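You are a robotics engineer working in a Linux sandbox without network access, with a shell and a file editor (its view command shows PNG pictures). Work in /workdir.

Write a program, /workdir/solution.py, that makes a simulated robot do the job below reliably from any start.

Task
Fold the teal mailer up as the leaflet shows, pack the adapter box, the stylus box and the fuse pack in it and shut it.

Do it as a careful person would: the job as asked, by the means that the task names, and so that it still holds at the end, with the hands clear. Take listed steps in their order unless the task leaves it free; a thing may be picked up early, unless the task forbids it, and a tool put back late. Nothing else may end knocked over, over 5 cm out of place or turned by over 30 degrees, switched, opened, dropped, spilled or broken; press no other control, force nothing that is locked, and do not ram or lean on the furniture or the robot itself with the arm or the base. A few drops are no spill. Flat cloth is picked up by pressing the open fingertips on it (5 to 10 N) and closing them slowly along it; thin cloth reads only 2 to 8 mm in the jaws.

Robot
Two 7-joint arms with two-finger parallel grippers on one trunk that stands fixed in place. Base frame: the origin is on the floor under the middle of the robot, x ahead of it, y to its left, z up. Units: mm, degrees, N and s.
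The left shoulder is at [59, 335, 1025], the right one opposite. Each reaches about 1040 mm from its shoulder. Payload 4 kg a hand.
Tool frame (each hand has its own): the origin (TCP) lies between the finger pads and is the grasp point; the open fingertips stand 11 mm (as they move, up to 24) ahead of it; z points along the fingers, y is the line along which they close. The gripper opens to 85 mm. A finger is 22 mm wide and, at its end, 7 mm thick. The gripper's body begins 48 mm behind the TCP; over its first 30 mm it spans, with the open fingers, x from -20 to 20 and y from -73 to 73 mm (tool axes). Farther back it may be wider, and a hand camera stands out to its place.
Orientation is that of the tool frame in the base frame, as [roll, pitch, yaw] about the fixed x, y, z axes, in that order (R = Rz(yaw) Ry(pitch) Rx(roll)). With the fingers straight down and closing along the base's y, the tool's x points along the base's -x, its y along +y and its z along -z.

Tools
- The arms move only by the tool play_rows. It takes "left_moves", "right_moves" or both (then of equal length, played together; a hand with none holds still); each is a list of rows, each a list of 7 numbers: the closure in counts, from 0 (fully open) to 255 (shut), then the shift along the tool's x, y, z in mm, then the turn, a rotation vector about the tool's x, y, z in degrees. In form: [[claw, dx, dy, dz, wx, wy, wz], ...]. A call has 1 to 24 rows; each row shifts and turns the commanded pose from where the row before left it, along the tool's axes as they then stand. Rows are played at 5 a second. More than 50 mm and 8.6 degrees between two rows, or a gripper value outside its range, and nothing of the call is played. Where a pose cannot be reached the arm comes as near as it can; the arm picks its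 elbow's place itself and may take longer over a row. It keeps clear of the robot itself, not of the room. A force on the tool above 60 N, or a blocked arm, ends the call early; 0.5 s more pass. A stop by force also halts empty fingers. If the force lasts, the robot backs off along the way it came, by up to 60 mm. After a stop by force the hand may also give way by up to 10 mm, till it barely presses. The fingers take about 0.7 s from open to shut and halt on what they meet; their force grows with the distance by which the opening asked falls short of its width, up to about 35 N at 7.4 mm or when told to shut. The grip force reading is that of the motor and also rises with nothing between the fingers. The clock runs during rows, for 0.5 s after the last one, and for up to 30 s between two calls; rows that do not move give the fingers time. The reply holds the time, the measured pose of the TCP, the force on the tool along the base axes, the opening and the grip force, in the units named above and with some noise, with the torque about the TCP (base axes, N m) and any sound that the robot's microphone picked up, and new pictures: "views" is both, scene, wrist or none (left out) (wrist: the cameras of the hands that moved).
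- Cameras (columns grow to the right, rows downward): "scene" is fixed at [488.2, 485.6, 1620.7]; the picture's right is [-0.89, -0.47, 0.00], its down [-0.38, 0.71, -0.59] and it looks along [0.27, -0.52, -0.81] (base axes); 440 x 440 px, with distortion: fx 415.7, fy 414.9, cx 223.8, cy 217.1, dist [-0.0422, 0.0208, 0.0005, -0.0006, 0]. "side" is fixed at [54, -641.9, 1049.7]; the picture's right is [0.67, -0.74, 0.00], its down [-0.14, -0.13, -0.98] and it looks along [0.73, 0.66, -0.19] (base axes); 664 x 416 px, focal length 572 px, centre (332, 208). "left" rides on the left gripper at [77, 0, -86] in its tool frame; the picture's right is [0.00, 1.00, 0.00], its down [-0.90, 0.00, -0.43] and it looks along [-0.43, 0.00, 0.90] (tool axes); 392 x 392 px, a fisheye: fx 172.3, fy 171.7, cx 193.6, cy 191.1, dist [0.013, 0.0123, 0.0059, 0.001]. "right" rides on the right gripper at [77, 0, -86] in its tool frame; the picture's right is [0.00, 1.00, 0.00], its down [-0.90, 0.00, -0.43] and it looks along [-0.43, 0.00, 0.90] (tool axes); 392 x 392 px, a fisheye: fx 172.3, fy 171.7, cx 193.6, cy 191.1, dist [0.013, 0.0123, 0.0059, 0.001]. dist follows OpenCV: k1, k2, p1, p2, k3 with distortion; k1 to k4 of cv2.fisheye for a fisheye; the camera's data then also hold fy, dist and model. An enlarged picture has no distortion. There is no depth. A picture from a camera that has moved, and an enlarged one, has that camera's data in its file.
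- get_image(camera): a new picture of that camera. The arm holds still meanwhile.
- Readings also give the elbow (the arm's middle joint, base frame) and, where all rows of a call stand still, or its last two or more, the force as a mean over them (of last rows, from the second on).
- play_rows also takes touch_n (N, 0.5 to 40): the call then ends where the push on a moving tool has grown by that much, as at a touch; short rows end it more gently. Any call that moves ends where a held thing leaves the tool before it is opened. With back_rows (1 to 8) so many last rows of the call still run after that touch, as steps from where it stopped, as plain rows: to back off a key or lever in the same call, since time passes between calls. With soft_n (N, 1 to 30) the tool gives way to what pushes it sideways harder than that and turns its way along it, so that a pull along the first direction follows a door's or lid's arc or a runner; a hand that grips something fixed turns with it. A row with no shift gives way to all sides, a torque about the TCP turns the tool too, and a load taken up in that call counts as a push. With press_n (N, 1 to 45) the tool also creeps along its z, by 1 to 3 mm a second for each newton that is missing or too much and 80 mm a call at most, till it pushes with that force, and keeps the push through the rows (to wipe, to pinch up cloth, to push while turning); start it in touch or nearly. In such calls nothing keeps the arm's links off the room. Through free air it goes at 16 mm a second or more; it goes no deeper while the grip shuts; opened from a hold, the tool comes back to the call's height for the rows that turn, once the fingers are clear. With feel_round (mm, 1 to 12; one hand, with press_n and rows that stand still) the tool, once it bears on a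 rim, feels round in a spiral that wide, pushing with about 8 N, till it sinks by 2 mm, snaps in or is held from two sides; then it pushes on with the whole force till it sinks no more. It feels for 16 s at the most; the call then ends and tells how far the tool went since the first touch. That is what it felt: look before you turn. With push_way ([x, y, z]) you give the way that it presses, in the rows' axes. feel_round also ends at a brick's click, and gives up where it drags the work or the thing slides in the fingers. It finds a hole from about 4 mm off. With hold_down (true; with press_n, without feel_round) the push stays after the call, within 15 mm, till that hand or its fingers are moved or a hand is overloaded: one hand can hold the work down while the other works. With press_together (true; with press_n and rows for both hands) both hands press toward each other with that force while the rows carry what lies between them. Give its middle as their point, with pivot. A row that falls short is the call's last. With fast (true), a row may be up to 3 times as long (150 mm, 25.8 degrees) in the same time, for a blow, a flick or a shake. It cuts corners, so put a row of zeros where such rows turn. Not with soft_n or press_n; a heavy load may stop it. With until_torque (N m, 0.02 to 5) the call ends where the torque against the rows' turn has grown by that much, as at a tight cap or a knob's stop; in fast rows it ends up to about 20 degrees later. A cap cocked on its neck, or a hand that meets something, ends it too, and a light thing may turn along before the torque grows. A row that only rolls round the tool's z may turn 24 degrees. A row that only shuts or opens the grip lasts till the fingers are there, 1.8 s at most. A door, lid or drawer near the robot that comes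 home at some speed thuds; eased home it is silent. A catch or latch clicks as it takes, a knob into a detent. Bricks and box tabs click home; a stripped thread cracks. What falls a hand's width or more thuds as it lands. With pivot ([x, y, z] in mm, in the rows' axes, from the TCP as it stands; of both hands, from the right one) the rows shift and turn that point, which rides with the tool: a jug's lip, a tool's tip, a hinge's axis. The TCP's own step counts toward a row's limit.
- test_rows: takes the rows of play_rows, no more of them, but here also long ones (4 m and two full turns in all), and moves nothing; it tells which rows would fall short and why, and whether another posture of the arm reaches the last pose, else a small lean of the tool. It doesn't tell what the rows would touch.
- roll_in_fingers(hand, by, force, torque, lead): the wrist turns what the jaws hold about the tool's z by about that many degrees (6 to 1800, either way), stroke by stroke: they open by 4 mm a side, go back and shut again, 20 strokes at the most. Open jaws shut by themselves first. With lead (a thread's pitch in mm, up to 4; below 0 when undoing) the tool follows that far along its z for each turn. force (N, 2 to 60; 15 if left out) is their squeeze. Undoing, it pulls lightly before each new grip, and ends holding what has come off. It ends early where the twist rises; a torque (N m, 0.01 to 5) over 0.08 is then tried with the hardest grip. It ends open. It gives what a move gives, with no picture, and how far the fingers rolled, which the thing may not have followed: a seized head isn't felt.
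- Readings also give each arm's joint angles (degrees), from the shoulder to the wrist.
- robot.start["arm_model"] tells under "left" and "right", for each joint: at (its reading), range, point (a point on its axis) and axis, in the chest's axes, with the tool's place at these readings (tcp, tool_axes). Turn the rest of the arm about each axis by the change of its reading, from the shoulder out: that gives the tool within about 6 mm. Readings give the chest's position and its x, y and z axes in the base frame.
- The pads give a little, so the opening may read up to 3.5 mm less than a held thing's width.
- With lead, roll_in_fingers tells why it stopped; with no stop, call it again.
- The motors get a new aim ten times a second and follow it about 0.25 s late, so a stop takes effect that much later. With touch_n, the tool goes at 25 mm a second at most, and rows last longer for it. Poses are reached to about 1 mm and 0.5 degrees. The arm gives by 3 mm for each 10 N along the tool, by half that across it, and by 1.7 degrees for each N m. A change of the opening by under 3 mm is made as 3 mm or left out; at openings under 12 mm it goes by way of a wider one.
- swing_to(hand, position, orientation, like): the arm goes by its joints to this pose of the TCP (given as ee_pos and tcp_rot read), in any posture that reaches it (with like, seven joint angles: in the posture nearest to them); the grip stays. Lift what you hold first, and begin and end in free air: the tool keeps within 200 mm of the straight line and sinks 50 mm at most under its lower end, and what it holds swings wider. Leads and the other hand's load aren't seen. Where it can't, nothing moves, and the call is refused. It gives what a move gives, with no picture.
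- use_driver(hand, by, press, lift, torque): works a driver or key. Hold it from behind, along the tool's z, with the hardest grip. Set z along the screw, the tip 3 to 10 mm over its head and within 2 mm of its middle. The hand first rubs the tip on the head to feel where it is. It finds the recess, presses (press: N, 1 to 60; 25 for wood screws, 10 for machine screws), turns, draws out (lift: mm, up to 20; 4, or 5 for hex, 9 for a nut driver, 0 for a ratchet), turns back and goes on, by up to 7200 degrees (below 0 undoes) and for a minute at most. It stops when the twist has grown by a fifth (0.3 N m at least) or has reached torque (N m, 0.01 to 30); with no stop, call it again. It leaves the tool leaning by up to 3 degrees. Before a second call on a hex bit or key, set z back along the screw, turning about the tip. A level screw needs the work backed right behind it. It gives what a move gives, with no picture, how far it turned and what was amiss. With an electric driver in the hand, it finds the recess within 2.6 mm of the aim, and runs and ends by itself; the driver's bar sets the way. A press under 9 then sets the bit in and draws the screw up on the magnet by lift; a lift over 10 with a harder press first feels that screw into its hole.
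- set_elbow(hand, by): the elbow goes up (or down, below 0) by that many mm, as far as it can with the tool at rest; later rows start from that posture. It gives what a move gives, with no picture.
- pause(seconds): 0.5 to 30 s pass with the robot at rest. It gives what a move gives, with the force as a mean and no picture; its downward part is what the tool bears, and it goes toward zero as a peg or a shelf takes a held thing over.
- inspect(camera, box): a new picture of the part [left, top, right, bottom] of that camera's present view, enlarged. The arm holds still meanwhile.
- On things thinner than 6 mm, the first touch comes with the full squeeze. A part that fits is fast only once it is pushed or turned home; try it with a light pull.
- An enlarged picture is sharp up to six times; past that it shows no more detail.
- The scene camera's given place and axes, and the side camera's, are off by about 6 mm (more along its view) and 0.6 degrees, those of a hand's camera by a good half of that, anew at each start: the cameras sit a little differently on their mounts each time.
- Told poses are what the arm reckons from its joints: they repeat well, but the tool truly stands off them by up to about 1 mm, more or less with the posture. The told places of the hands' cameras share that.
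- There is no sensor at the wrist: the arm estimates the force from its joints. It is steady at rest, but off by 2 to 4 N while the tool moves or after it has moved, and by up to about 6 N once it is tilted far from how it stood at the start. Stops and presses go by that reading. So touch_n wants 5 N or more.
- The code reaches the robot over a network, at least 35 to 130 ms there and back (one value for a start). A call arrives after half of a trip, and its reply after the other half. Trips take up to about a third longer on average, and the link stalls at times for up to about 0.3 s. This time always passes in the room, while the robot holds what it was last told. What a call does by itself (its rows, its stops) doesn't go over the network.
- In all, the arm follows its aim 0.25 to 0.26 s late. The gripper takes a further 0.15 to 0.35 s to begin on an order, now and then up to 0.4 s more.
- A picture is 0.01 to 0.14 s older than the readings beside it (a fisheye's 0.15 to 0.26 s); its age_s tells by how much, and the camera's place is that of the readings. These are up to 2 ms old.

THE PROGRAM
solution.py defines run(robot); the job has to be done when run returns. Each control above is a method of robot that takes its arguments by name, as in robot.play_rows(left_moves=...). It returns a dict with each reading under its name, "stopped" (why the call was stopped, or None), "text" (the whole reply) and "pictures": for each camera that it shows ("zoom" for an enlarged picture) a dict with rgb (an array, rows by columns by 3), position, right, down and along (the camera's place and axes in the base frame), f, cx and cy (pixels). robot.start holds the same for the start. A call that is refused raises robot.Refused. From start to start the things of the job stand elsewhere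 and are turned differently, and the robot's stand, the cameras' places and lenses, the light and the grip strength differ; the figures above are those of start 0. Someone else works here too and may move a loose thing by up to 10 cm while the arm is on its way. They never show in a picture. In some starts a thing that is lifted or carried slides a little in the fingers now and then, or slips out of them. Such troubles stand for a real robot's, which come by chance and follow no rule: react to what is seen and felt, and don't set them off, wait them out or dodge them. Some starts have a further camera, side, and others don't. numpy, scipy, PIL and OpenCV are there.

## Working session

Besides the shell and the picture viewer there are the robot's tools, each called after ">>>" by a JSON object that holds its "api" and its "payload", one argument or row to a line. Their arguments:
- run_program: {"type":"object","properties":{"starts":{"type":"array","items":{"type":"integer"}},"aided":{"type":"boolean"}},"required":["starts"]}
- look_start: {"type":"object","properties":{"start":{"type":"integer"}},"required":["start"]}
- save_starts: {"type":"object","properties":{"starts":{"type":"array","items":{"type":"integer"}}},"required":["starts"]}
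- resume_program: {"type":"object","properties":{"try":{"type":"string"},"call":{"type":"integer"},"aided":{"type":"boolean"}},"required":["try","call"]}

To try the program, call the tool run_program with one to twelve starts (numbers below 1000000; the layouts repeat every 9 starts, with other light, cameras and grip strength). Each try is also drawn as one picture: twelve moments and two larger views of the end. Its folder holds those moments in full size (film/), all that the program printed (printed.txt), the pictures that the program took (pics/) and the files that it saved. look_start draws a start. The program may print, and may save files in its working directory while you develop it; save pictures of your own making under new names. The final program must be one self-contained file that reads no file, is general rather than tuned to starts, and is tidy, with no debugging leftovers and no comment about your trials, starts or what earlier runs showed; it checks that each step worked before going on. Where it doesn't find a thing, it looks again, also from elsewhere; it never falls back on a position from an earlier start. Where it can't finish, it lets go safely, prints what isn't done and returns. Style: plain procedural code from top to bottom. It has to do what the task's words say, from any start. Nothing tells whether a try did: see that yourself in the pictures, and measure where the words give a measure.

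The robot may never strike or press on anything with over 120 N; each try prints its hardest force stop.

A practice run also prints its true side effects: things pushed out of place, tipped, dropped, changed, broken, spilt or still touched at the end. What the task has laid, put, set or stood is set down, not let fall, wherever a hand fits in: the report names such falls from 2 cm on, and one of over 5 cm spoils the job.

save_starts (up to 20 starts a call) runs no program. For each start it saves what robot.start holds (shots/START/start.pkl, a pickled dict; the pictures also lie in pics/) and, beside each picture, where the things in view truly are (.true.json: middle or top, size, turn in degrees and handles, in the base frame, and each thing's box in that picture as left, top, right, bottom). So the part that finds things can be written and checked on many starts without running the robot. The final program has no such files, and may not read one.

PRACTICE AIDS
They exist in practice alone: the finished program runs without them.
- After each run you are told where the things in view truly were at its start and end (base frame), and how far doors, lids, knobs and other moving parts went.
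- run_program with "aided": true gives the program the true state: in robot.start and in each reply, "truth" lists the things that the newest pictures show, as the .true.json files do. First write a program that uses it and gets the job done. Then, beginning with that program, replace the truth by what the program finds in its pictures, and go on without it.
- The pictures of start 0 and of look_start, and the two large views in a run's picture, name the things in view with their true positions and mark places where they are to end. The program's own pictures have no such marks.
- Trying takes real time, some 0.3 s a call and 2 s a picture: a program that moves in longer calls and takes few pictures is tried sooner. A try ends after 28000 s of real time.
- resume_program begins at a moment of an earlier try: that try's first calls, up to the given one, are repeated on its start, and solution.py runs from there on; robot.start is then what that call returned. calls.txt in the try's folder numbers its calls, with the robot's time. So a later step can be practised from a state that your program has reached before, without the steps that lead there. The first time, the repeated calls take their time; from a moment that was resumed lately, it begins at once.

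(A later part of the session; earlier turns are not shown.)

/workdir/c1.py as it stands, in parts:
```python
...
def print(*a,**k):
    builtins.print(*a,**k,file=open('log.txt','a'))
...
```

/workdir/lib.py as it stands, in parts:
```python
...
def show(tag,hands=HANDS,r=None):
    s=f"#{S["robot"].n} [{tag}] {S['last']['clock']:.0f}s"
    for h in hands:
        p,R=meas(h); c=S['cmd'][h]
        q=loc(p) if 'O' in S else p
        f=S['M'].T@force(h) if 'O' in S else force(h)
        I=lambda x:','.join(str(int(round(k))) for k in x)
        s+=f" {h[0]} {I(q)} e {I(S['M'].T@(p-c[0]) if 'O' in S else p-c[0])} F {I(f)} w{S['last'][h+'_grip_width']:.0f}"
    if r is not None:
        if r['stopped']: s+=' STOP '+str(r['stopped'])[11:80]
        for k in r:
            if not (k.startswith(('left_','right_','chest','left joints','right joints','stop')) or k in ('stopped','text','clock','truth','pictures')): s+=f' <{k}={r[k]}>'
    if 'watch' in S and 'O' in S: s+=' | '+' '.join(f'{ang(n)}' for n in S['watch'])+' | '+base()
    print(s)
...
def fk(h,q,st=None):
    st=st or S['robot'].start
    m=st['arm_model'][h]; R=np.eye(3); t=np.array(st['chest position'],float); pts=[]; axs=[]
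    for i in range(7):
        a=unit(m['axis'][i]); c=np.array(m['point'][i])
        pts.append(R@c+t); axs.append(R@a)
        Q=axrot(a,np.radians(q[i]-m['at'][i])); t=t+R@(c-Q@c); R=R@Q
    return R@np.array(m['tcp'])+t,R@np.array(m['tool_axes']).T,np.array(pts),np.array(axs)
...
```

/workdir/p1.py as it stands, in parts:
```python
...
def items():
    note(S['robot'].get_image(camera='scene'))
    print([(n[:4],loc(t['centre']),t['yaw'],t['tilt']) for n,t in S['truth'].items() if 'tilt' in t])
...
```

```bash
cd /workdir; cat st7.py p1.py c1.py
```

```text
def dwell(t): note(S['robot'].pause(seconds=t))
def refit():
    m=S['truth']['teal mailer']
    S['O']=np.array([m['centre'][0],m['centre'][1],740.]); S['M']=rot([0,0,1],(m['yaw']+180)%180-90)
def square(edge):
    S['watch']=[]
    yc=W([55,0,0])[1]; goal=edge+90.5+48.4+7; start={}
    def tip(s,x,h):
        z,xx=aim(-90*s,8); R=np.column_stack([xx,np.cross(z,xx),z]); return np.array([x,yc+s*start[s][1],740+h+1.5])-z*24.3,R,255
    for s in (1,-1):
        c=W([48.4,s*178,0]); start[s]=(max(c[0]+14+10*abs(S['M'][0,1]),goal+6),max(s*(c[1]-yc),176))
        enter(HAND(s),[tip(s,start[s][0],10),tip(s,goal,0)],130)
    both=lambda f,**k:go(left=[f(1)],right=[f(-1)],**k)
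    both(lambda s:tip(s,start[s][0],10),mm=25); both(lambda s:tip(s,start[s][0],0.3),mm=3)
    far=max(start[s][0] for s in start)
    xs=np.linspace(far,goal,int((far-goal)/7)+2)[1:]
    go(left=[tip(1,min(x,start[1][0]),0.3) for x in xs],right=[tip(-1,min(x,start[-1][0]),0.3) for x in xs],tag='pushed')
    go(**{HAND(s):[tip(s,goal+4,5),tip(s,goal+4,130)] for s in (1,-1)}); refit()
def wingpad(s,v,h,tilt=3,w=85,claw=None):
    z,x=aim(0,15); Rr=rot(U,-tilt*s)
    return Q([173,s*v,h],Rr@z,Rr@x,w,finger=s*V,edge=DN,claw=claw)
def onwing(s,t,r,w,claw=None):
    c,sn=arc(t); return wingpad(s,81.5+r*c+1.5*sn,1.5+r*sn-1.5*c,35,w,claw)
def lidroll(p0,ts): return [about(p0,[51.5,0,1.5],-V,t) for t in ts]
def wing_lift(s):
    a,b=HAND(s),HAND(-s); S['watch']=[a+' lid wing','lid','back wall']
    enter(a,[wingpad(s,165,60),wingpad(s,130,0)]+lidroll(onwing(s,55,25,3),(0,30,60,90,45)),130)
    do(a,[wingpad(s,165,70)])
    enter(b,[holdpose(165,-40*s,55*s,40,h) for h in (60,0)]+[holdpose(0,-146*s,90*s,45,h) for h in (60,0)],130)
    do(b,[holdpose(165,-40*s,55*s,40,60)])
    press(b,165,-40*s,55*s,40,n=35)
    refit()
    edge_lift(a,lambda d,h:wingpad(s,135-d,h),-s*V,53.5,top=54)
    do(a,[wingpad(s,146,40,35,50),wingpad(s,144,7,35,50),wingpad(s,132,7,35,50)],tag='under')
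    do(a,[onwing(s,33,42,50),onwing(s,45,33,50),onwing(s,55,25,50)],mm=6)
    do(a,[onwing(s,55,25,30)]*2+[onwing(s,55,25,12)]*2+[onwing(s,55,25,3,255)]*4,tag='pinch')
    unhold(b); refit()
def lid_raise(s):
    a,b=HAND(s),HAND(-s)
    do(b,[holdpose(130,-170*s,70*s,42,90,74),holdpose(0,-170*s,90*s,45,90,74),holdpose(0,-146*s,90*s,45,50,74)])
    press(b,0,-146*s,90*s,45,74,n=45)
    do(a,lidroll(S['cmd'][a],list(np.arange(6,91,6))+list(np.arange(82,43,-8))),tag='roll')
    p,R=S['cmd'][a]
    do(a,[(p,R,150)]*3+[(p-R[:,2]*60,R,150),(p-R[:,2]*60+S['M']@V*s*70,R)],tag='off')
def back_push(s):
    a=HAND(s); S['watch']=['back wall','lid',a+' back ear',a+' lid wing','front wall']; refit()
    at=lambda *p:back_at(s,*p)
    under=[at(150,215,110,20,27),at(172,170,46,20,27),at(172,65,42,20,27)]
    raise_=[at(115,62,42,8,26),at(80,55,43,-5,26),at(60,55,44,-10,28)]
    over=[back_on(s,t) for t in list(range(90,139,6))+[147,156,163,168]]
    back=[back_on(s,t) for t in range(158,87,-10)]+[at(80,55,44,-10,28),at(95,170,70,-10,28),at(95,220,120,-10,28)]
    enter(a,under+raise_+over+back)
    do(a,under,tag='under'); do(a,raise_,mm=10); do(a,over,tag='168'); dwell(6); do(a,back,tag='rel')
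def front_wall(s,v):
    a=HAND(s); S['watch']=['front wall',a+' front ear','back wall']; refit()
    under=[stick(s,-150,v,30),stick(s,-145,v,-14),stick(s,-106,v,-26)]
    over=[stick(s,-106,v,h) for h in (-18,-10,-2,4,8)]+[front_on(s,t,v) for t in list(range(26,139,8))+[147,155,160,165]]
    back=[front_on(s,t,v) for t in range(158,79,-11)]+[stick(s,-100,v,80)]
    enter(a,under+over+back)
    do(a,under); do(a,over,tag='165'); dwell(6); do(a,back,tag='rel')
def base_hold(h,u,v,w,lean=0,n=40,far=True):
    if far:
        enter(h,[basehold(u-12,v,100,w,lean),basehold(u,v,0,w,lean)]); do(h,[basehold(u-12,v,100,w,lean)])
    do(h,[basehold(u,v,30,w,lean),basehold(u,v,9,w,lean)])
    do(h,[basehold(u,v,2,w,lean)],mm=3); hold(h,n); refit()
def fork(s,f,th,a,b,w):
    psi,el,e=(18,23,28+np.clip((a-10)/5,0,12)) if f>0 else (0,58,22)
    o,E,N=wall_axes(f,th); c,sn=arc(psi); ce,se=arc(el)
    z=(-s*V*c-N*sn)*ce-E*se
    return Q(o+s*V*(90+a)+N*b+E*e,z,E if f>0 else s*V,w,finger=N)
def ear(s,f):
    a=HAND(s); wall='back wall' if f>0 else 'front wall'; n=a+(' back ear' if f>0 else ' front ear'); S['watch']=[n,wall]
    way=ear_way(s,f,85)[:3]+ear_way(s,f,89)[3:]
    come=[up(way[0],60,40)]+way[:2]
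    back=way[7:4:-1]+[up(way[5],10,60),(up(way[5],50,70)[0]+S['M']@V*s*50,way[5][1])]
    enter(a,come+way[2:]+back)
    do(a,come); do(a,way[2:]+way[-1:]*(14 if f>0 else 2),mm=10,tag='full'); do(a,back,mm=20,tag='rest')
def side_wall(s):
    a=HAND(s); S['watch']=[a+' outer wall',a+' wall top',a+' inner wall','front wall','back wall',a+' front ear',a+' back ear']
    mk=lambda d,h,w=85:wallpad(s,224-d,h,3,w,1,u=-27,lean=0)
    P=lambda *L:[wallpad(s,v,h,tilt,w,-1,u=u,lean=lean,edge=DN if lean else None) for v,h,tilt,w,u,lean in L]
    enter(a,[mk(-10,60),mk(0,0),mk(40,60)]+P((245,30,35,0,0,0),(212,7,35,0,0,0),(160,85,32,20,0,16),(85,104,25,58,2,32),(56,70,25,45,8,35),(85,5,0,11,20,35),(85,60,0,11,-20,35)))
    do(a,[mk(-10,60),mk(-9,20),mk(-7,6)]); do(a,[mk(-6,-1.5)]*2,mm=3); d=6
    do(a,[mk(d,-1.5)],mm=3,tag='in'); c=lag(a,-s*V)
    L=64
    at=lambda t,k=1,up=0:mk(d-(1-k)*c+L-L*arc(t)[0]-1.5*arc(t)[1],-1.5+L*arc(t)[1]+up)
    do(a,[at(t) for t in (3,6,10,14,19,25)]+[at(32,.9),at(40,.75),at(48,.6),at(56,.45),at(64,.4)]+[at(64,.4)]*8,tag='lift')
    P=lambda *L:[wallpad(s,v,h,tilt,w,-1,u=u,lean=lean,edge=DN if lean else None) for v,h,tilt,w,u,lean in L]
    do(a,[at(64,-2,4),at(64,-6,4)]+P((245,60,20,30,0,0),(245,30,35,0,0,0),(243,7,35,0,0,0),(212,7,35,0,0,0)),tag='under')
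    refit()
    on=lambda t,r,*k:(93.5+r*arc(t)[0],1.5+r*arc(t)[1])+k
    do(a,P(on(8,116,35,0,0,0),on(15,114,35,0,0,4),on(25,112,35,0,0,8),on(35,110,35,0,0,12),on(50,108,32,20,0,16),on(65,108,28,40,0,22),on(80,106,25,58,0,28),on(95,103,25,58,2,32)),mm=15,tag='up')
    slow=lambda L:[p for p in L for k in range(2)]
    do(a,slow(P((68,94,25,56,4,35),(58,82,25,50,6,35),(56,70,25,45,8,35))),mm=10,tag='flat')
    do(a,slow(P((57,56,21,42,10,35),(59,42,16,38,12,35),(63,31,11,33,14,35))),mm=8,tag='down')
    do(a,slow(P((70,28,7,26,15,35),(77,28,3,19,16,35))),mm=5,tag='77')
    do(a,slow(P((81,28,1,19,16,35),(85,28,0,11,16,35),(85,28,0,11,16,35))),mm=4,tag='85')
    do(a,P((87,18,-2,11,18,35),(88.5,4,-3,11,20,35)),mm=4,tag=4)
    for h in (-4,-8,-12,-16):
        do(a,P((88.5,h,-3,11,20,35)),mm=3,tag=h)
        if force(a)[2]>36: break
def let_go(a):
    p,R=meas(a)
    do(a,[(p,R)])
    do(a,[(p,R,170)]*3)
    do(a,[(p-R[:,2]*70,R)],tag='out')
def rimpose(v,h,w=40):
    z,x=aim(0,10); return Q([-52,v,h],z,-x,w)
def rim_hold(s,n=20):
    h=HAND(s); enter(h,[rimpose(55*s,85),rimpose(55*s,65)])
    do(h,[rimpose(55*s,85),rimpose(55*s,71)]); do(h,[rimpose(55*s,65)],mm=3); hold(h,n); refit()
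def wingstick(s,u,v,h=122,el=20):
    ce,se=arc(el); return Q([u,s*v,h],[0,-s*ce,-se],UP,0)
def wing_back(s):
    a=HAND(s); S['watch']=[a+' lid wing','lid','back wall']
    enter(a,[wingstick(s,10,200,150),wingstick(s,66,112),wingstick(s,10,200,150)])
    do(a,[wingstick(s,10,200,150),wingstick(s,15,112)])
    do(a,[wingstick(s,66,112)]*6,mm=8,tag='back')
    do(a,[wingstick(s,25,112),wingstick(s,10,200,150)],tag='off')
def fold(s):
    a,b=HAND(s),HAND(-s)
    true_frame(); square(479)
    wing_lift(s); lid_raise(s); back_push(s); front_wall(s,-45*s)
    unhold(b); park(a,s); refit(); base_hold(b,4,-35*s,60,28)
    ear(s,1); ear(s,-1)
    unhold(b); park(b,-s); base_hold(a,4,22*s,45,28)
    ear(-s,1); ear(-s,-1)
    unhold(a,40); base_hold(a,4,42*s,0,26,far=False)
    side_wall(-s); let_go(b)
    unhold(a); park(a,s); refit()
    rim_hold(-s); wing_back(s); side_wall(s); let_go(a)
    park(a,s); unhold(b); park(b,-s); refit()
def main(robot):
    fold(-1)
    snap('end',cam='side',at=(0,0,70),rad=140)
def grasp(c,az,lean,h,w,opening):
    """c: base xy; az: azimuth of the camera (base)"""
    z,x=aim(az+180,lean); x=-x; R=np.column_stack([x,np.cross(z,x),z])
    return np.array([c[0],c[1],740+h+11*np.sin(np.radians(lean))])-z*AH(w),R,claw_for(opening)
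def yaw(): return np.degrees(np.arctan2(S['M'][1,0],S['M'][0,0]))
def inbox(u,v,h,w,opening): return grasp(W([u,v,0]),yaw()+180,7,h+S["O"][2]-740,w,opening)
def pack(name,w,side):
    t=S['truth'][name]; c=np.array(t['centre'][:2]); s=1 if c[1]>S['O'][1] else -1; a=HAND(s); S['watch']=[]
    az=(t['yaw']-90*s+90)%180-90+90*s; d=2.5 if side else 6.5
    at=lambda h,o:grasp(c,az,7,h,w,o); v=24*side
    q=loc([*c,740]); via=lambda u,v,az,h:grasp(W([u,v*s,0]),az,7,h,w,w-8)
    over=[via(q[0],max(250,s*q[1]),az,30),via(-10,250,yaw(),30),via(-10,250,yaw()-90*s,30),via(-10,170,yaw()-160*s,85)]
    enter(a,[at(60,80),at(d,80),*over,inbox(3,v,90,w,w),inbox(3,v,5,w,w)],150)
    do(a,[at(60,w+26),at(25,w+26),at(d,w+26)])
    do(a,[at(d,w-8)]*3,tag='grip')
    S['carry']=1
    do(a,[at(30,w-8),*over,inbox(3,v,85,w,w-8),inbox(3,v,30,w,w-8)],tag='over')
    do(a,[inbox(3,v,d+3.5+(0 if side else 3),w,w-8)],mm=6,tag='down'); S['carry']=0
    v-=2*side
    do(a,[inbox(3,v,d+3.5+(0 if side else 3),w,w+6)]*3+[inbox(3,v,32,w,w+6)],tag='open')
    if side:
        v0=side*(24-w/2-16.5)
        do(a,[inbox(3,v0,30,0,0)]*5+[inbox(3,v0,7,0,0)],mm=10)
        do(a,[inbox(3,19*side,7,0,0),inbox(3,14*side,8,0,0),inbox(3,10*side,30,0,0)],mm=8,tag='pushed')
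    do(a,[inbox(-5,0,90,w,w)[:2],inbox(-20,260*s,150,w,w)[:2]])
def items():
    note(S['robot'].get_image(camera='scene'))
    print([(n[:4],loc(t['centre']),t['yaw'],t['tilt']) for n,t in S['truth'].items() if 'tilt' in t])
def tuckpose(s,t,w,v=56,claw=None,u=51):
    c,sn=arc(t); e=np.array([-sn,0,c])
    return Q(np.array([u,s*v,164])+38*e,-s*V-0.15*e,e,w,claw=claw)
def tuck(s):
    a=HAND(s); S['watch']=['tuck flap','lid','back wall',a+' lid wing']
    come=[tuckpose(s,0,40,170,u=55),tuckpose(s,0,40,u=55)]
    over=[tuckpose(s,t,3,claw=255) for t in range(0,125,8)]+[tuckpose(s,124,3,claw=255)]
    back=[tuckpose(s,t,3,claw=255) for t in range(116,70,-8)]
    off=[tuckpose(s,74,26)]*3+[tuckpose(s,74,26,180)]
    enter(a,come+over+back+off)
    do(a,come); do(a,[tuckpose(s,0,3,claw=255,u=55)]*4,tag='pinch')
    do(a,over[:9],tag='64'); do(a,over[9:],tag='124'); snap('tuck',at=(20,0,120),rad=130); dwell(3); do(a,back+off,tag='rest')
def onwing2(s,t):
    c,sn=arc(t); return wingstick(s,53-42*sn+12*c,85.3+42*c+1.5*sn)
def wing(s):
    a=HAND(s); S['watch']=[a+' lid wing','lid','back wall','tuck flap']
    come=[wingstick(s,85,200,150),wingstick(s,85,125)]
    over=[onwing2(s,t) for t in range(0,153,8)]+[onwing2(s,156),onwing2(s,158)]
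    back=[onwing2(s,t) for t in range(148,80,-12)]+[wingstick(s,10,200,150)]
    enter(a,come+over+back)
    do(a,come+over[:7],tag='48'); do(a,over[7:],tag='158'); dwell(5); do(a,back,tag='rest')
def main(robot):
    fold(-1)
    snap('end',cam='side',at=(0,0,70),rad=140)
    items()
    pack('adapter box',46,1); refit(); pack('stylus box',44,-1); refit(); pack('fuse pack',40,0); items(); refit()
    rim_hold(1); tuck(-1); wing(-1); unhold('left'); park('left',1); refit()
    rim_hold(-1); wing(1); unhold('right'); park('right',-1); refit()
    snap('flaps',cam='side',at=(0,0,100),rad=140)
def onlid(phi,r,off=1.5):
    c,sn=arc(phi); return np.array([51.5-r*sn+off*c,0,64.5+r*c+off*sn])
def lidpose(s,phi,r,lean,w=85,off=1.5):
    z,x=aim(0,lean); return Q(onlid(phi,r,off)+s*V*15,z,s*V,w,finger=U)
def clamp(s,phi,th,r=72,d=40):
    c,sn=arc(phi+th); a=onlid(phi,r); b=onlid(phi,99.5,0)+np.array([-d*sn+1.5*c,0,d*c+1.5*sn]); e=a-b
    return lidpose(s,phi,r,np.degrees(np.arctan2(e[2],e[0])),np.linalg.norm(e))
def sidepose(s,h,w=50):
    z,x=aim(-90*s,18); return Q([-12,s*99.5,h],z,-x,w)
def side_hold(s,n=30):
    h=HAND(s); enter(h,[sidepose(s,100),sidepose(s,64)])
    do(h,[up(sidepose(s,70),0,60),sidepose(s,70)]); do(h,[sidepose(s,64)],mm=3); hold(h,n); refit()
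def close(s):
    a=HAND(s); S['watch']=['lid','tuck flap','left lid wing','right lid wing','front wall']
    come=[lidpose(s,0,150,0,off=16),lidpose(s,0,85,0,off=14)]
    tip=[lidpose(s,p,r,l) for p,r,l in ((0,84,0),(8,82,0),(16,80,0),(24,78,0),(32,76,-2),(40,74,-5),(46,73,-8),(52,72,-10))]
    enter(a,come+tip+[clamp(s,50,110),clamp(s,62,110)])
    do(a,come+tip[:3],tag='16'); do(a,tip[3:5],tag='32')
    if np.linalg.norm(force(a))>7: return
    do(a,tip[5:],tag='50')
    do(a,[lidpose(s,52,72,-10,60)]*3+[clamp(s,52,t) for t in (72,82,92,102,110,116) for k in range(2)],tag='clamp')
    do(a,[clamp(s,p,t) for p,t in ((55,116),(58,116),(61,115),(64,113))],tag='62')
    do(a,[lidpose(s,64,72,15,70)]*3,tag='open')
    do(a,[lidpose(s,p,r,l,70) for p,r,l in ((69,72,8),(74,72,0),(80,72,-6),(86,72,-8))],tag='86')
    do(a,[lidpose(s,90,70,-8,70)],mm=3,tag='90')
    do(a,[lidpose(s,92,70,-8,70)],mm=2,tag='93')
    dwell(3)
    do(a,[lidpose(s,90,70,-8,70,off=60)],tag='off'); dwell(5); show('end',[a])
_main=main
def main(robot):
    _main(robot); refit(); side_hold(-1); close(1)
    unhold('right'); dwell(3); show('free')

def snap(*a,**k): pass
def print(*a,**k):
    builtins.print(*a,**k,file=open('log.txt','a'))
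_m2=main
def main(robot):
    if abs(robot.start['truth'][0]['centre'][1]-42)<3 or any(t['name']=='teal mailer' and abs(t['centre'][1]-42)<3 for t in robot.start['truth']): _m2(robot)
    else: fold(-1)
```

```bash
cd /workdir; cat geo.py fake.py mk.py mont.py t8.py; ls runs | tail -20; ls shots/0 shots/0/pics; cat shots/0/pics/*scene.true.json | head -80
```

```text
# offline clearance checker, mailer frame
import numpy as np, cv2
exec(open('/workdir/lib.py').read().split('import time, copy')[0]); exec('def AH'+open('/workdir/lib.py').read().split('def AH')[1])
S['O']=np.zeros(3); S['M']=np.eye(3)
def rect(u0,u1,v0,v1): return [(u0,v0),(u1,v0),(u1,v1),(u0,v1)]
PAN={'base':(None,None,None,rect(-51.5,51.5,-93.5,93.5)),
 'front':('base',(-51.5,0),V,rect(-114.5,-51.5,-90,90)),'back':('base',(51.5,0),-V,rect(51.5,114.5,-90,90)),
 'lid':('back',(114.5,0),-V,rect(114.5,214,-81.5,81.5)),
 'tuck':('lid',(214,0),-V,[(214,-76),(249,-76),(264.5,-69.5),(271,-54),(271,54),(264.5,69.5),(249,76),(214,76)])}
for s,n in ((1,'L'),(-1,'R')):
    m=lambda P:[(u,s*v) for u,v in P]
    ear=[(55,90),(55,132),(58,136),(93,136),(109,110),(110,90)]
    PAN['wing'+n]=('lid',(0,81.5*s),s*U,m([(116,81.5),(120,97),(135,116),(158,135),(188,135),(206,81.5)]))
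    PAN['bear'+n]=('back',(0,90*s),s*U,m(ear)); PAN['fear'+n]=('front',(0,90*s),s*U,m([(-u,v) for u,v in ear]))
    PAN['outer'+n]=('base',(0,93.5*s),s*U,m(rect(-53,53,93.5,156.5)))
    PAN['top'+n]=('outer'+n,(0,156.5*s),s*U,m(rect(-49,49,156.5,163.5)))
    PAN['inner'+n]=('top'+n,(0,163.5*s),s*U,m([(-49,163.5),(49,163.5),(46,224),(-46,224)]))
def place(n,X,A):
    while PAN[n][0]:
        par,c,ax,_=PAN[n]; c=np.array([*c,1.5]); X=(X-c)@rot(ax,A.get(n,A.get(n[:-1],0))).T+c; n=par
    return X
def fill(P,st):
    P=np.array(P,float); lo,hi=P.min(0),P.max(0)
    G=np.stack(np.meshgrid(np.arange(lo[0],hi[0],st),np.arange(lo[1],hi[1],st)),-1).reshape(-1,2)
    G=G[d2(G,P)<0]
    E=[a+(b-a)*t for a,b in zip(P,np.roll(P,-1,0)) for t in np.arange(0,1,st/2/np.linalg.norm(b-a))]
    return np.vstack([G,E])
def d2(X,P):
    a=P; e=np.roll(P,-1,0)-P; r=X[:,None]-a
    t=np.clip((r*e).sum(-1)/(e*e).sum(-1),0,1); d=np.linalg.norm(r-t[...,None]*e,axis=-1).min(1)
    c=e[:,0]*r[...,1]-e[:,1]*r[...,0]
    return np.where((c>=0).all(1)|(c<=0).all(1),-d,d)
PTS={n:np.c_[(g:=fill(p[3],3)),np.full(len(g),1.5)] for n,p in PAN.items()}
def parts(w):
    t=AH(w); k=np.interp(w,[0,49,85],[62,68,74]); kz=np.interp(w,[0,49,85],[-64,-78,-89]); out=[]
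    for sg,n in ((1,'+'),(-1,'-')):
        f=lambda P:np.array([(sg*y,z) for y,z in P],float); h=w/2
        out+=[('pad'+n,-11,11,f([(h,t),(h+7,t),(h+7,t-37),(h,t-37)])),
          ('fing'+n,-11,11,f([(h+7,t-6),(h+13,t-7),(h+13,t-40),(h+7,t-40)])),
          ('joint'+n,-13.5,13.5,f([(h+1,t-38),(h+14,t-36),(h+29,t-44),(h+32,t-51),(h+1,t-52)])),
          ('olink'+n,-13.5,13.5,f([(h+32,t-50),(k,kz),(k-8,kz-8),(35,-82),(h+18,t-52)])),
          ('ilink'+n,-19,19,f([(h+1+(6-h)*.3,t-58),(h+14+(6-h)*.3,t-58),(19,-86),(6,-86)]))]
    B=lambda y,z0,z1:np.array([(-y,z0),(y,z0),(y,z1),(-y,z1)],float)
    out+=[('palm',-15,15,np.array([(-18,-49),(18,-49),(42,-80),(38,-101),(-38,-101),(-42,-80)],float)),
      ('body',-37.5,37.5,B(22,-101,-200)),('body2',-22,22,B(37.5,-101,-200)),('arm',-40,40,B(40,-200,-330)),
      ('block',-54,-32,B(15,-83,-123)),('cam0',37,68,B(8,-102,-126)),('cam1',66,76,B(15,-91,-116)),('cam2',76,93,B(15,-83,-114)),('cam3',93,100,B(15,-92,-106)),('module',35,78,B(45,-139,-166))]
    return out
def width(pose): return (255-pose[2])/3
def dist(pose,X):
    L=(X-pose[0])@pose[1]; out={}
    for n,x0,x1,P in parts(width(pose)):
        dx=np.maximum(x0-L[:,0],L[:,0]-x1); dy=d2(L[:,1:],P)
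        out[n]=np.where((dx<0)&(dy<0),np.maximum(dx,dy),np.hypot(np.maximum(dx,0),np.maximum(dy,0))).min()
    return out
def cloud(pose):
    C=[np.c_[np.full(len(g),x),g] for n,x0,x1,P in parts(width(pose)) for g in [fill(P,10)] for x in np.linspace(x0,x1,4)]
    return np.vstack(C)@pose[1].T+pose[0]
def chk(tag,pose,A,other=None,lim=6,skip=()):
    o=[]
    for n in PAN:
        if n in skip: continue
        d=dist(pose,place(n,PTS[n],A)); k=min(d,key=d.get)
        if d[k]-1.5<lim: o.append(f'{n}:{k} {d[k]-1.5:.0f}')
    low=min((((np.array([(x,y,z) for x in (x0,x1) for y,z in P])@pose[1].T+pose[0])[:,2].min(),n) for n,x0,x1,P in parts(width(pose)) if n[:3] not in('pad','fin')))
    if low[0]<22: o.append(f'low:{low[1]} {low[0]:.0f}')
    if other is not None:
        d=dist(pose,cloud(other)); k=min(d,key=d.get)
        if d[k]<40: o.append(f'HAND:{k} {d[k]:.0f}')
    print(tag,'; '.join(o))
def draw(A,poses=(),az=215,el=30,size=420,sc=1.1,at=(0,0,70)):
    a,e=np.radians(az),np.radians(el); c=np.array([np.cos(a)*np.cos(e),np.sin(a)*np.cos(e),np.sin(e)]); r=np.array([-np.sin(a),np.cos(a),0]); up=np.cross(c,r)
    F=[(place(n,np.c_[np.array(p[3],float),np.full(len(p[3]),1.5)],A),(60,170,160)) for n,p in PAN.items()]
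    for po,col in zip(poses,((200,120,60),(120,120,220),(200,200,80))):
        for n,x0,x1,P in parts(width(po)):
            a0,a1=[np.c_[np.full(len(P),x),P]@po[1].T+po[0] for x in (x0,x1)]
            F+=[(a0,col),(a1,col)]+[(np.array([a0[i-1],a0[i],a1[i],a1[i-1]]),col) for i in range(len(P))]
    img=np.full((size,size,3),235,np.uint8); Z=np.full((size,size),-1e9); yy,xx=np.mgrid[:size,:size]
    for X,col in F:
        X=X-at; q=np.c_[size/2+X@r*sc,size/2-X@up*sc,X@c*sc]; n=np.cross(q[1]-q[0],q[2]-q[1]); n/=np.linalg.norm(n)+1e-9
        if abs(n[2])<1e-3: continue
        m=np.zeros((size,size),np.uint8); pp=np.round(q[:,:2]).astype(np.int32); cv2.fillPoly(m,[pp],1); cv2.polylines(m,[pp],True,2)
        z=np.clip(q[0,2]-((xx-q[0,0])*n[0]+(yy-q[0,1])*n[1])/n[2],q[:,2].min(),q[:,2].max()); k=(m>0)&(z>Z-0.5); Z[k]=z[k]
        img[k]=np.array(col)*(0.6+0.4*abs(n[2])); img[k&(m==2)]=np.array(col)*.4
    return img
def sheet(ims,cols=3):
    while len(ims)%cols: ims.append(ims[0]*0)
    Image.fromarray(np.vstack([np.hstack(ims[i:i+cols]) for i in range(0,len(ims),cols)])).save('/workdir/v/g.png')
# offline kinematic dry run: python3 fake.py y x s files...
import sys,pickle,numpy as np
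y,x,sd=float(sys.argv[1]),float(sys.argv[2]),int(sys.argv[3])
src=open('lib.py').read()+''.join(open(f).read() for f in sys.argv[4:])
exec(src)
st=pickle.load(open('shots/4/start.pkl','rb'))
class Fake:
    n=0; start=st
    def __init__(s): s.q={h:np.array(st[h+'_joint angles'],float) for h in HANDS}; s.p={h:fk(h,s.q[h],st)[:2] for h in HANDS}; s.room=99
    def reply(s):
        s.n+=1; r={'stopped':None,'clock':0}
        for h in HANDS: r.update({h+'_ee_pos':s.p[h][0],h+'_tcp_rot':Rot.from_matrix(s.p[h][1]).as_euler('xyz',degrees=True),h+'_ft_force':[0,0,0],h+'_grip_width':0,h+'_joint angles':np.round(s.q[h])})
        return r
    def pause(s,**k): return s.reply()
    def swing_to(s,hand,position,orientation,like):
        s.q[hand]=np.array(like); s.p[hand]=(np.array(position),Rot.from_euler('xyz',orientation,degrees=True).as_matrix()); return s.reply()
    def play_rows(s,**k):
        for h in HANDS:
            worst=(99,)
            for r in k.get(h+'_moves',[]):
                p,R=s.p[h]; s.p[h]=(p+R@np.array(r[1:4]),R@Rot.from_rotvec(np.radians(r[4:7])).as_matrix())
                s.q[h],e=toward(h,s.q[h],*s.p[h],3); worst=min(worst,(min((LIM-np.abs(s.q[h])).min(),s.q[h][3])-e*1e3,list(np.round(s.q[h]).astype(int).tolist())))
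            if worst[0]<10:
                import inspect; builtins.print('  tight',[f.function for f in inspect.stack()[3:5]],h,round(worst[0]),worst[1])
        return s.reply()
S['st']=st; robot=Fake(); robot.start={**st,**robot.reply()}; init(robot)
def true_frame(): S['O']=np.array([x+30,y,740.]); S['M']=np.eye(3)
def refit(): S['O']=np.array([x,y,740.]); S['M']=np.eye(3)
def show(*a,**k): pass
def lag(*a): return 5
_sq=square
def square(e): _sq(x-97)
t=time.time(); fold(sd); builtins.print('done',y,x,sd,robot.n,round(time.time()-t,1))
#!/usr/bin/env python3
import sys,pickle,base64,glob,zlib
src=open('/workdir/lib.py').read()
for a in sys.argv[1:]:
    if a.endswith('.py'): src+=open('/workdir/'+a).read()
    else:
        t,c=a.split(':'); d=glob.glob(f"/workdir/runs/{t}")[0] if "_" in t else glob.glob(f'/workdir/runs/{int(t):03d}_*')[0]
        st,log=pickle.loads(zlib.decompress(open(d+'/states.pkl','rb').read()))
        src=src.replace('RESUME=None','RESUME='+repr(base64.b64encode(zlib.compress(pickle.dumps((st,log[:int(c)]))))))
        print(d,c,len(src))
open('/workdir/solution.py','w').write(src)
import sys,glob,os
from PIL import Image, ImageDraw
d=sys.argv[1] if len(sys.argv)>1 and sys.argv[1]!='-' else sorted(glob.glob('/workdir/runs/*'),key=lambda p:int(os.path.basename(p).split('_')[0]))[-1]
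if d.isdigit(): d=glob.glob(f'/workdir/runs/{int(d):03d}_*')[0]
fs=sorted(glob.glob(d+'/s[0-9][0-9]_*.png'))
if len(sys.argv)>2: fs=eval('fs['+sys.argv[2]+']')
n=len(fs); c=1 if n==1 else 2 if n<=4 else 3 if n<=12 else 4
ims=[Image.open(f) for f in fs]
H=416 if n<=4 else 300 if n<=12 else 250
ims=[i.resize((int(i.width*H/i.height),H),Image.LANCZOS) for i in ims]
Wd=max(i.width for i in ims)
out=Image.new('RGB',(Wd*c,H*((n+c-1)//c)))
for k,(i,f) in enumerate(zip(ims,fs)):
    ImageDraw.Draw(i).text((3,3),os.path.basename(f)[:-4],fill=(255,255,0)); out.paste(i,(k%c*Wd,k//c*H))
out.save('/workdir/v/m.png'); print(d,n)
import sys,pickle,numpy as np,cv2
sys.argv=['',57,576,-1,'poses.py','ent.py','st7.py']
src=open('fake.py').read().replace("s.q[h],e=toward","POSES.append((*s.p[h],r[0],inspect.stack()[3].function+'/'+inspect.stack()[4].function)); s.q[h],e=toward").replace("import inspect; ","")
import inspect
POSES=[]
exec(src)
g=open('geo.py').read(); exec(g[g.index('def rect'):])
img=np.full((800,640,3),255,np.uint8); T=lambda P:np.round(np.c_[(P[:,0]+200)*1.0,400-P[:,1]]).astype(np.int32)
for x in range(-200,440,50): cv2.line(img,(x+200,0),(x+200,800),(225,225,225)); cv2.putText(img,str(x),(x+200,12),0,.35,(0,0,0))
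for y in range(-400,400,50): cv2.line(img,(0,400-y),(640,400-y),(225,225,225)); cv2.putText(img,str(y),(0,400-y),0,.35,(0,0,0))
for n,p in PAN.items(): cv2.fillPoly(img,[T(np.array(p[3],float))],(120,200,190))
for lim,col in ((30,(255,220,150)),(19,(220,60,60))):
  for p,R,c,f in POSES:
    if p[2]>900: continue
    C=cloud((p,R,c))-S['O']; C=C[C[:,2]<lim]
    for q in T(C): cv2.circle(img,tuple(int(k) for k in q),3,col,-1)
L={0:(615,56,619,[(742,316),(842,252),(822,-365)]),1:(596,66,576,[(706,310),(863,270),(708,-250)]),2:(615,-17,576,[(689,249),(758,260),(781,-315)]),3:(598,-29,582,[(707,247),(813,240),(864,-249)]),4:(612,42,576,[(686,264),(774,272),(736,-339)]),5:(609,-61,576,[(716,197),(803,189),(849,-390)]),6:(624,-121,576,[(566,211),(668,165),(823,-343)]),7:(630,-44,576,[(669,254),(751,260),(748,-343)]),8:(611,-17,576,[(748,164),(700,262),(761,-296)])}
yaw={0:-9,1:11,2:8,3:0,4:10,5:11,6:23,7:2,8:-9}
for k,(x,y,X,it) in L.items():
    y+=1.5*yaw[k]; s=1 if y>0 else -1
    for a,b in it:
        q=T(np.array([[a-X,(b-y)*s]]))[0]; cv2.rectangle(img,(int(q[0])-22,int(q[1])-32),(int(q[0])+22,int(q[1])+32),(0,0,200),1); cv2.putText(img,str(k),(int(q[0])-4,int(q[1])+4),0,.45,(0,0,200))
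Image.fromarray(img).save('v/g.png')
045_start4
046_start4
047_start4
048_start4
049_start4
050_start4
051_start4
052_start4
053_start4
054_start4
055_start4
056_start1
056_start13
056_start22
057_start22
058_start1
059_start1
060_start22
061_start1
062_start22
shots/0:
pics
start.pkl

shots/0/pics:
000_left.json
000_left.png
000_left.true.json
000_right.json
000_right.png
000_right.true.json
000_scene.json
000_scene.png
000_scene.true.json
000_side.json
000_side.png
000_side.true.json
{"time_s": 0.0, "things": [{"name": "teal mailer", "centre": [615.0, 56.0, 741.0], "size": [186.0, 103.0, 3.0], "yaw": -99.0, "tilt": 0, "foot_top_z": [740.0, 743.0], "box": [220, 248, 293, 330]}, {"name": "adapter box", "centre": [742.0, 316.0, 748.0], "size": [72.0, 46.0, 16.0], "yaw": -94.0, "tilt": 0, "foot_top_z": [740.0, 756.0], "box": [135, 338, 174, 380]}, {"name": "teal mailer inside", "top": [619.0, 55.0, 743.0], "size": [142.0, 76.0], "yaw": -99.0}, {"name": "stylus box", "centre": [842.0, 252.0, 748.0], "size": [60.0, 44.0, 16.0], "yaw": -107.0, "tilt": 0, "foot_top_z": [740.0, 756.0], "box": [116, 296, 151, 329]}, {"name": "fuse pack", "centre": [822.0, -365.0, 748.0], "size": [56.0, 40.0, 16.0], "yaw": -115.0, "tilt": 0, "foot_top_z": [740.0, 756.0], "box": [246, 135, 269, 154]}, {"name": "teal mailer right inner wall", "centre": [583.0, -136.0, 741.0], "handles": [[580.0, -159.0, 741.0]], "moves": "turns", "axis": [-0.99, 0.16, 0.0], "pivot": [588.0, -105.0, 741.0], "now": -0.0, "shut_open": [90.0, 0.0], "box": [282, 220, 299, 240]}, {"name": "teal mailer right wall top", "centre": [589.0, -102.0, 741.0], "moves": "turns", "axis": [-0.99, 0.16, 0.0], "pivot": [589.0, -99.0, 741.0], "now": -0.0, "shut_open": [90.0, 0.0], "box": [280, 230, 301, 243]}, {"name": "teal mailer left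 front ear", "centre": [553.0, 180.0, 741.0], "handles": [[560.0, 196.0, 741.0]], "moves": "turns", "axis": [0.99, -0.16, 0.0], "pivot": [547.0, 158.0, 741.0], "now": -0.0, "shut_open": [90.0, 0.0], "box": [249, 329, 282, 357]}, {"name": "teal mailer right front ear", "centre": [516.0, -42.0, 741.0], "handles": [[517.0, -59.0, 741.0]], "moves": "turns", "axis": [-0.99, 0.16, 0.0], "pivot": [518.0, -19.0, 741.0], "now": -0.0, "shut_open": [90.0, 0.0]}, {"name": "teal mailer right outer wall", "centre": [595.0, -68.0, 741.0], "moves": "turns", "axis": [-0.99, 0.16, 0.0], "pivot": [600.0, -36.0, 741.0], "now": -0.0, "shut_open": [90.0, 0.0], "box": [266, 231, 300, 264]}, {"name": "teal mailer left wall top", "centre": [641.0, 213.0, 741.0], "moves": "turns", "axis": [0.99, -0.16, 0.0], "pivot": [641.0, 210.0, 741.0], "now": -0.0, "shut_open": [90.0, 0.0], "box": [202, 325, 240, 353]}, {"name": "teal mailer left outer wall", "centre": [636.0, 179.0, 741.0], "moves": "turns", "axis": [0.99, -0.16, 0.0], "pivot": [630.0, 148.0, 741.0], "now": -0.0, "shut_open": [90.0, 0.0], "box": [202, 303, 258, 353]}, {"name": "teal mailer left inner wall", "centre": [647.0, 247.0, 741.0], "handles": [[651.0, 270.0, 741.0]], "moves": "turns", "axis": [0.99, -0.16, 0.0], "pivot": [642.0, 216.0, 741.0], "now": -0.0, "shut_open": [90.0, 0.0], "box": [186, 328, 238, 376]}, {"name": "teal mailer front wall", "centre": [533.0, 69.0, 741.0], "moves": "turns", "axis": [0.16, 0.99, 0.0], "pivot": [564.0, 64.0, 741.0], "now": -0.0, "shut_open": [90.0, 0.0], "box": [259, 306, 289, 345]}, {"name": "teal mailer right back ear", "centre": [677.0, -69.0, 741.0], "handles": [[671.0, -85.0, 741.0]], "moves": "turns", "axis": [-0.99, 0.16, 0.0], "pivot": [683.0, -47.0, 741.0], "now": 0.0, "shut_open": [90.0,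 0.0], "box": [245, 227, 274, 248]}, {"name": "teal mailer left back ear", "centre": [714.0, 153.0, 741.0], "handles": [[713.0, 170.0, 741.0]], "moves": "turns", "axis": [0.99, -0.16, 0.0], "pivot": [712.0, 131.0, 741.0], "now": 0.0, "shut_open": [90.0, 0.0], "box": [193, 288, 220, 316]}]}
```

View /workdir/start0/pics/000_scene.png

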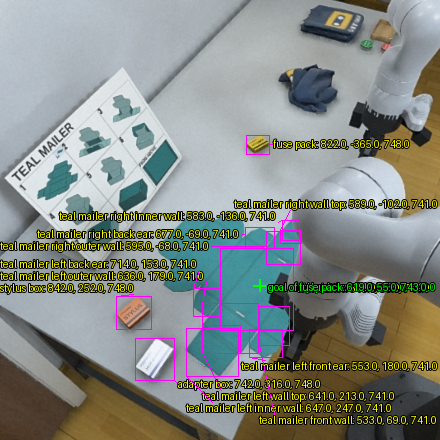

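View /workdir/start0/pics/000_left.png

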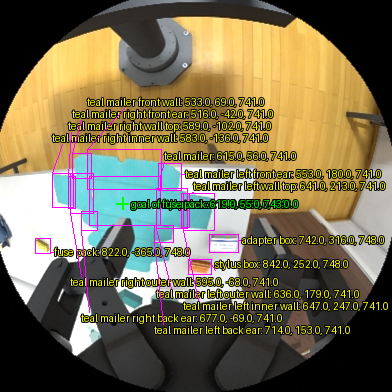

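```bash
cd /workdir; cat > /tmp/a.py <<'E'
import pickle,zlib,glob,re,collections,numpy as np
stops=collections.Counter(); keys=collections.Counter(); ex={}
for f in sorted(glob.glob('runs/*/states.pkl'))[-40:]:
    try: st,log=pickle.loads(zlib.decompress(open(f,'rb').read()))
    except Exception as e: continue
    for k,a,r in log:
        if r.get('stopped'): stops[re.sub(r'\d+','N',r['stopped'])]+=1
        for q in r:
            qq=re.sub(r'\d+','N',q)
            if not q.startswith(('left_','right_')): keys[qq]+=1; ex[qq]=r[q] if q not in('pictures','truth','text') else ''
        if k=='inspect':
            p=r['pictures']['zoom']; ex['zoom'+a['camera']]=(a,{q:(v if q!='rgb' else v.shape) for q,v in p.items()})
for k,v in stops.items(): print(v,k)
for k,v in keys.items(): print(v,k,'->',str(ex[k])[:200])
for k in ex:
    if k.startswith('zoom'): print(ex[k])
st,log=pickle.loads(zlib.decompress(open('runs/055_start4/states.pkl','rb').read()))
print(len(log),log[-1][2]['clock'])
t=0;d=collections.defaultdict(list)
for k,a,r in log: d[k].append(r['clock']-t); t=r['clock']
print({k:(len(v),round(sum(v))) for k,v in d.items()})
print({k:(v if k!='rgb' else v.shape) for k,v in st['pictures']['left'].items()})
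print(st['arm_model']['left'])
E
python3 /tmp/a.py
```

```text
105 stopped in row N (left hand): the held thing left the tool; the commanded pose is now the measured one
40 stopped in row N (right hand): the held thing left the tool; the commanded pose is now the measured one
5 stopped in row N (left hand): the force on the tool passed its limit at N N (the readings are from after the stop); the commanded pose is now the measured one
4326 stopped -> None
4326 text -> 
4227 clock -> 291.9
4227 chest position -> [-0.8, -0.0, 1024.9]
4227 chest axes -> [[1.0, 0.0, 0.0009], [0.0, 1.0, 0.0001], [-0.0009, -0.0001, 1.0]]
4326 truth -> 
4326 pictures -> 
2096 right joints allow a turn about the tool's z of -> [180.0, -270.0]
1864 left joints allow a turn about the tool's z of -> [70.0, -230.0]
84 N.N times; it has an f, cx and cy of its own -> 
110 stopped in row N (left hand) -> the held thing left the tool; the commanded pose is now the measured one
11 right hand out of reach, approached as far as the arm can -> row 7 (row 7: joint 4 at its end (1 is at the shoulder); short by 12.0 mm and 0.0 degrees)
40 stopped in row N (right hand) -> the held thing left the tool; the commanded pose is now the measured one
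15 taken -> 
104 stops so far -> 3, the hardest at 62 N
21 heard -> click
8 left hand out of reach, approached as far as the arm can -> row 1 (row 1: the arm would meet the other arm; short by 13.0 mm and 7.0 degrees)
({'camera': 'side', 'box': [149, 142, 379, 286]}, {'position': array([ 503.3, -862.4, 1064.8]), 'right': array([ 0.9781, -0.2082,  0.    ]), 'down': array([-0.0515, -0.2419, -0.9689]), 'along': array([ 0.2017,  0.9477, -0.2473]), 'f': 1649.8, 'cx': 528.3, 'cy': 190.7, 'age_s': 0.125, 'rgb': (416, 664, 3)})
({'camera': 'scene', 'box': [115, 155, 299, 339]}, {'position': array([ 255.5,  571.4, 1322. ]), 'right': array([-0.8365, -0.548 ,  0.    ]), 'down': array([-0.316 ,  0.4823, -0.817 ]), 'along': array([ 0.4477, -0.6834, -0.5766]), 'f': 1062.5, 'cx': 260.0, 'cy': 148.3, 'age_s': 0.123, 'rgb': (440, 440, 3)})
({'camera': 'left', 'box': [66, 71, 392, 392]}, {'position': array([625.8,  92. , 878.3]), 'right': array([ 0.0188, -0.9997,  0.0118]), 'down': array([-0.9994, -0.0184,  0.0277]), 'along': array([-0.0276, -0.0124, -0.9995]), 'f': 91.4, 'cx': 195.8, 'cy': 195.8, 'age_s': 0.193, 'rgb': (392, 392, 3)})Traceback (most recent call last):
  File "/tmp/a.py", line 18, in <module>
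    print(len(log),log[-1][2]['clock'])
                   ~~~~~~~~~~^^^^^^^^^
KeyError: 'clock'
```

```bash
cd /workdir; cat > /tmp/a.py <<'E'
import pickle,zlib,glob,re,collections,numpy as np
st,log=pickle.loads(zlib.decompress(open('runs/055_start4/states.pkl','rb').read()))
t=0;d=collections.defaultdict(list)
for k,a,r in log:
    if 'clock' in r: d[k].append(r['clock']-t); t=r['clock']
print(len(log),t,{k:(len(v),round(sum(v))) for k,v in d.items()})
print({k:(v if k!='rgb' else v.shape) for k,v in st['pictures']['left'].items()})
print(st['arm_model']['left'])
print([ {q:v for q,v in r.items() if q not in('pictures','truth')} for k,a,r in log if k=='inspect'][0])
print([ {q:v for q,v in r.items() if q not in('pictures','truth')} for k,a,r in log if k=='get_image'][0])
print([ r['text'] for k,a,r in log if 'heard' in r][0][:1500])
print([ r['text'] for k,a,r in log if 'hold_down' in a][0][:1500])
for i in range(18):
    s=pickle.load(open(f'shots/{i}/start.pkl','rb')); print(i,s['left_ee_pos'],s['right_ee_pos'],s['chest position'],np.round(s['left_joint angles']),list(s['pictures']))
E
python3 /tmp/a.py
```

```text
236 667.7 {'swing_to': (26, 204), 'play_rows': (192, 406), 'pause': (8, 58)}
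{'position': array([ 415.5,  233.3, 1120.9]), 'right': array([ 8.0e-04,  1.0e+00, -1.9e-03]), 'down': array([0.903 , 0.    , 0.4296]), 'along': array([ 0.4296, -0.0021, -0.903 ]), 'f': 172.3, 'cx': 193.6, 'cy': 191.1, 'fy': 171.7, 'dist': array([0.013 , 0.0123, 0.0059, 0.001 ]), 'model': 'fisheye', 'age_s': 0.194, 'rgb': (392, 392, 3)}
{'at': [-7.97, 21.88, -29.9, 84.46, 10.86, 76.56, 157.3], 'range': [[-175.0, 175.0], [-126.0, 126.0], [-175.0, 175.0], [2.0, 145.0], [-175.0, 175.0], [-117.0, 117.0], [-175.0, 175.0]], 'point': [[60.0, 330.0, -128.4], [59.3, 335.3, 0.0], [136.0, 352.5, 195.2], [211.5, 357.5, 391.6], [396.4, 273.3, 344.5], [491.4, 233.4, 319.9], [491.2, 232.8, 152.5]], 'axis': [[0.0, 0.0, -1.0], [-0.1386, 0.9904, 0.0], [0.369, 0.0516, 0.928], [0.338, 0.9226, -0.1858], [0.8973, -0.3755, -0.2319], [0.3854, 0.9227, -0.0025], [-0.0004, -0.0025, -1.0]], 'slides': [False, False, False, False, False, False, False], 'tcp': [491.2, 232.5, 10.4], 'tool_axes': [[-1.0, -0.0005, 0.0004], [-0.0005, 1.0, -0.0025], [-0.0004, -0.0025, -1.0]]}
{'stopped': None, 'text': '2.48 times; it has an f, cx and cy of its own', '2.48 times; it has an f, cx and cy of its own': ''}
{'stopped': None, 'text': 'taken', 'taken': ''}
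clock: 286.2
left_ee_pos: [592.4, 146.1, 773.0]
left_tcp_rot: [179.8, -35.8, 2.4]
left_ft_force: [-9.1, 4.8, 44.2]
left_torque: [0.33, 1.54, 0.11]
left_grip_width: 9.7
left_gripper_force: 16.1
left_joint angles: [38.1, 45.8, 14.2, 116.2, -36.3, -14.3, 4.4]
left_elbow: [300.9, 147.0, 1317.1]
right_ee_pos: [581.2, 12.3, 768.2]
right_tcp_rot: [-179.4, -27.3, 0.6]
right_ft_force: [-5.1, -6.0, 37.8]
right_still pressing with: 40
right_torque: [-0.3, 0.2, 0.12]
right_grip_width: 0.0
right_gripper_force: 10.3
right_joint angles: [32.7, 51.3, -14.4, 93.1, 66.0, 30.2, -96.0]
right_elbow: [337.9, -158.1, 1289.0]
left joints allow a turn about the tool's z of: [330.0, -280.0]
chest position: [-1.8, -0.2, 1024.7]
chest axes: [[1.0, 0.0, 0.0019], [0.0, 1.0, 0.0003], [-0.0019, -0.0003, 1.0]]
heard: click
clock: 35.5
left_ee_pos: [737.8, 90.8, 757.6]
left_tcp_rot: [179.8, -40.8, -55.1]
left_ft_force: [-11.3, 4.3, 33.9]
left_mean force: [-8.14, 2.51, 24.11]
left_still pressing with: 35
left_torque: [-0.08, 0.6, -0.07]
left_grip_width: 86.0
left_gripper_force: 1.7
left_joint angles: [-9.1, 65.6, -31.5, 78.6, -18.0, 15.4, 72.8]
left_elbow: [435.8, 396.0, 1202.0]
right_ee_pos: [751.2, -70.4, 827.1]
right_tcp_rot: [-177.0, -15.2, -0.8]
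right_ft_force: [0.3, -0.4, -0.9]
right_mean force: [0.29, -0.32, -0.91]
right_torque: [0.04, -0.12, 0.21]
right_grip_width: 85.1
right_gripper_force: 0.1
right_joint angles: [28.2, 60.2, 17.6, 51.3, -15.0, 55.0, -14.7]
right_elbow: [384.8, -162.1, 1231.9]
left joints allow a turn about the tool's z of: [170.0, -290.0]
chest position: [-0.9, 0.1, 1024.9]
chest axes: [[1.0, 0.0, 0.001], [0.0, 1.0, 0.0], [-0.001, 0.0, 1.0]]
0 [490.2, 234.8, 1015.7] [506.1, -196.7, 988.6] [-0.0, -0.1, 1024.7] [ -9.  23. -30.  87.  12.  73. 157.] ['scene', 'right', 'left', 'side']
1 [485.8, 243.9, 1064.0] [522.1, -150.5, 1031.0] [-0.1, -0.0, 1024.6] [-21.  24. -50.  81.  18.  83. 152.] ['scene', 'right', 'left', 'side']
2 [430.8, 160.2, 1074.0] [487.2, -239.8, 1052.1] [-0.0, 0.1, 1024.9] [ -1.  16. -34.  85.   9.  82. 146.] ['scene', 'right', 'left', 'side']
3 [303.7, 579.7, 1079.3] [428.6, -167.6, 1079.9] [0.1, 0.0, 1024.7] [ -47.    5.   -1.   95.   -0.   80. -134.] ['scene', 'right', 'left', 'side']
4 [491.2, 232.6, 1035.4] [529.5, -122.2, 1027.0] [-0.0, -0.1, 1024.7] [ -8.  22. -30.  84.  11.  77. 157.] ['scene', 'right', 'left', 'side']
5 [521.7, 150.4, 991.2] [509.3, -188.8, 990.4] [-0.1, -0.1, 1024.7] [ -2.  34. -41.  79.  22.  75. 141.] ['scene', 'right', 'left', 'side']
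6 [446.1, 110.9, 1057.6] [488.9, -237.3, 1024.2] [-0.0, 0.1, 1024.8] [  7.  22. -33.  81.  12.  81. 140.] ['scene', 'right', 'left', 'side']
7 [513.1, 181.0, 1023.6] [545.2, -230.4, 976.6] [-0.1, -0.0, 1024.7] [ -8.  30. -43.  79.  20.  79. 145.] ['scene', 'right', 'left', 'side']
8 [495.9, 221.7, 1064.2] [429.8, -163.1, 1078.0] [-0.0, -0.2, 1025.0] [ -8.  22. -32.  79.  12.  82. 156.] ['scene', 'right', 'left', 'side']
9 [480.9, 252.8, 992.5] [505.5, -198.4, 994.2] [-0.0, 0.0, 1024.9] [-22.  26. -47.  92.  20.  71. 151.] ['scene', 'right', 'left', 'side']
10 [544.2, 310.9, 978.1] [438.9, -135.5, 1062.9] [-0.0, 0.1, 1024.8] [-30.  38. -57.  82.  32.  77. 151.] ['scene', 'right', 'left', 'side']
11 [491.0, 232.0, 978.9] [443.4, -121.6, 1041.9] [0.2, 0.1, 1024.8] [-22.  32. -54.  91.  27.  71. 143.] ['scene', 'right', 'left', 'side']
12 [477.4, 259.4, 1069.5] [499.9, -213.4, 1027.7] [0.0, -0.0, 1024.8] [-28.  25. -58.  82.  21.  84. 150.] ['scene', 'right', 'left', 'side']
13 [461.9, 286.8, 1039.0] [507.7, -193.4, 1021.0] [-0.1, 0.1, 1024.7] [-40.  30. -73.  90.  29.  81. 145.] ['scene', 'right', 'left', 'side']
14 [490.0, 233.8, 977.5] [530.7, -278.3, 1013.8] [-0.2, -0.1, 1024.8] [-11.  26. -35.  92.  15.  68. 153.] ['scene', 'right', 'left', 'side']
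15 [512.4, 180.6, 981.6] [483.4, -248.3, 1015.6] [0.2, 0.2, 1024.7] [ -5.  31. -38.  84.  19.  72. 145.] ['scene', 'right', 'left', 'side']
16 [553.4, 294.4, 978.3] [438.0, -139.8, 1071.1] [0.1, 0.0, 1024.7] [-17.  33. -35.  81.  19.  72. 160.] ['scene', 'right', 'left', 'side']
17 [496.5, 221.2, 990.7] [505.1, -200.2, 1025.9] [-0.1, 0.1, 1024.9] [-26.  40. -72.  88.  39.  80. 131.] ['scene', 'right', 'left', 'side']
```

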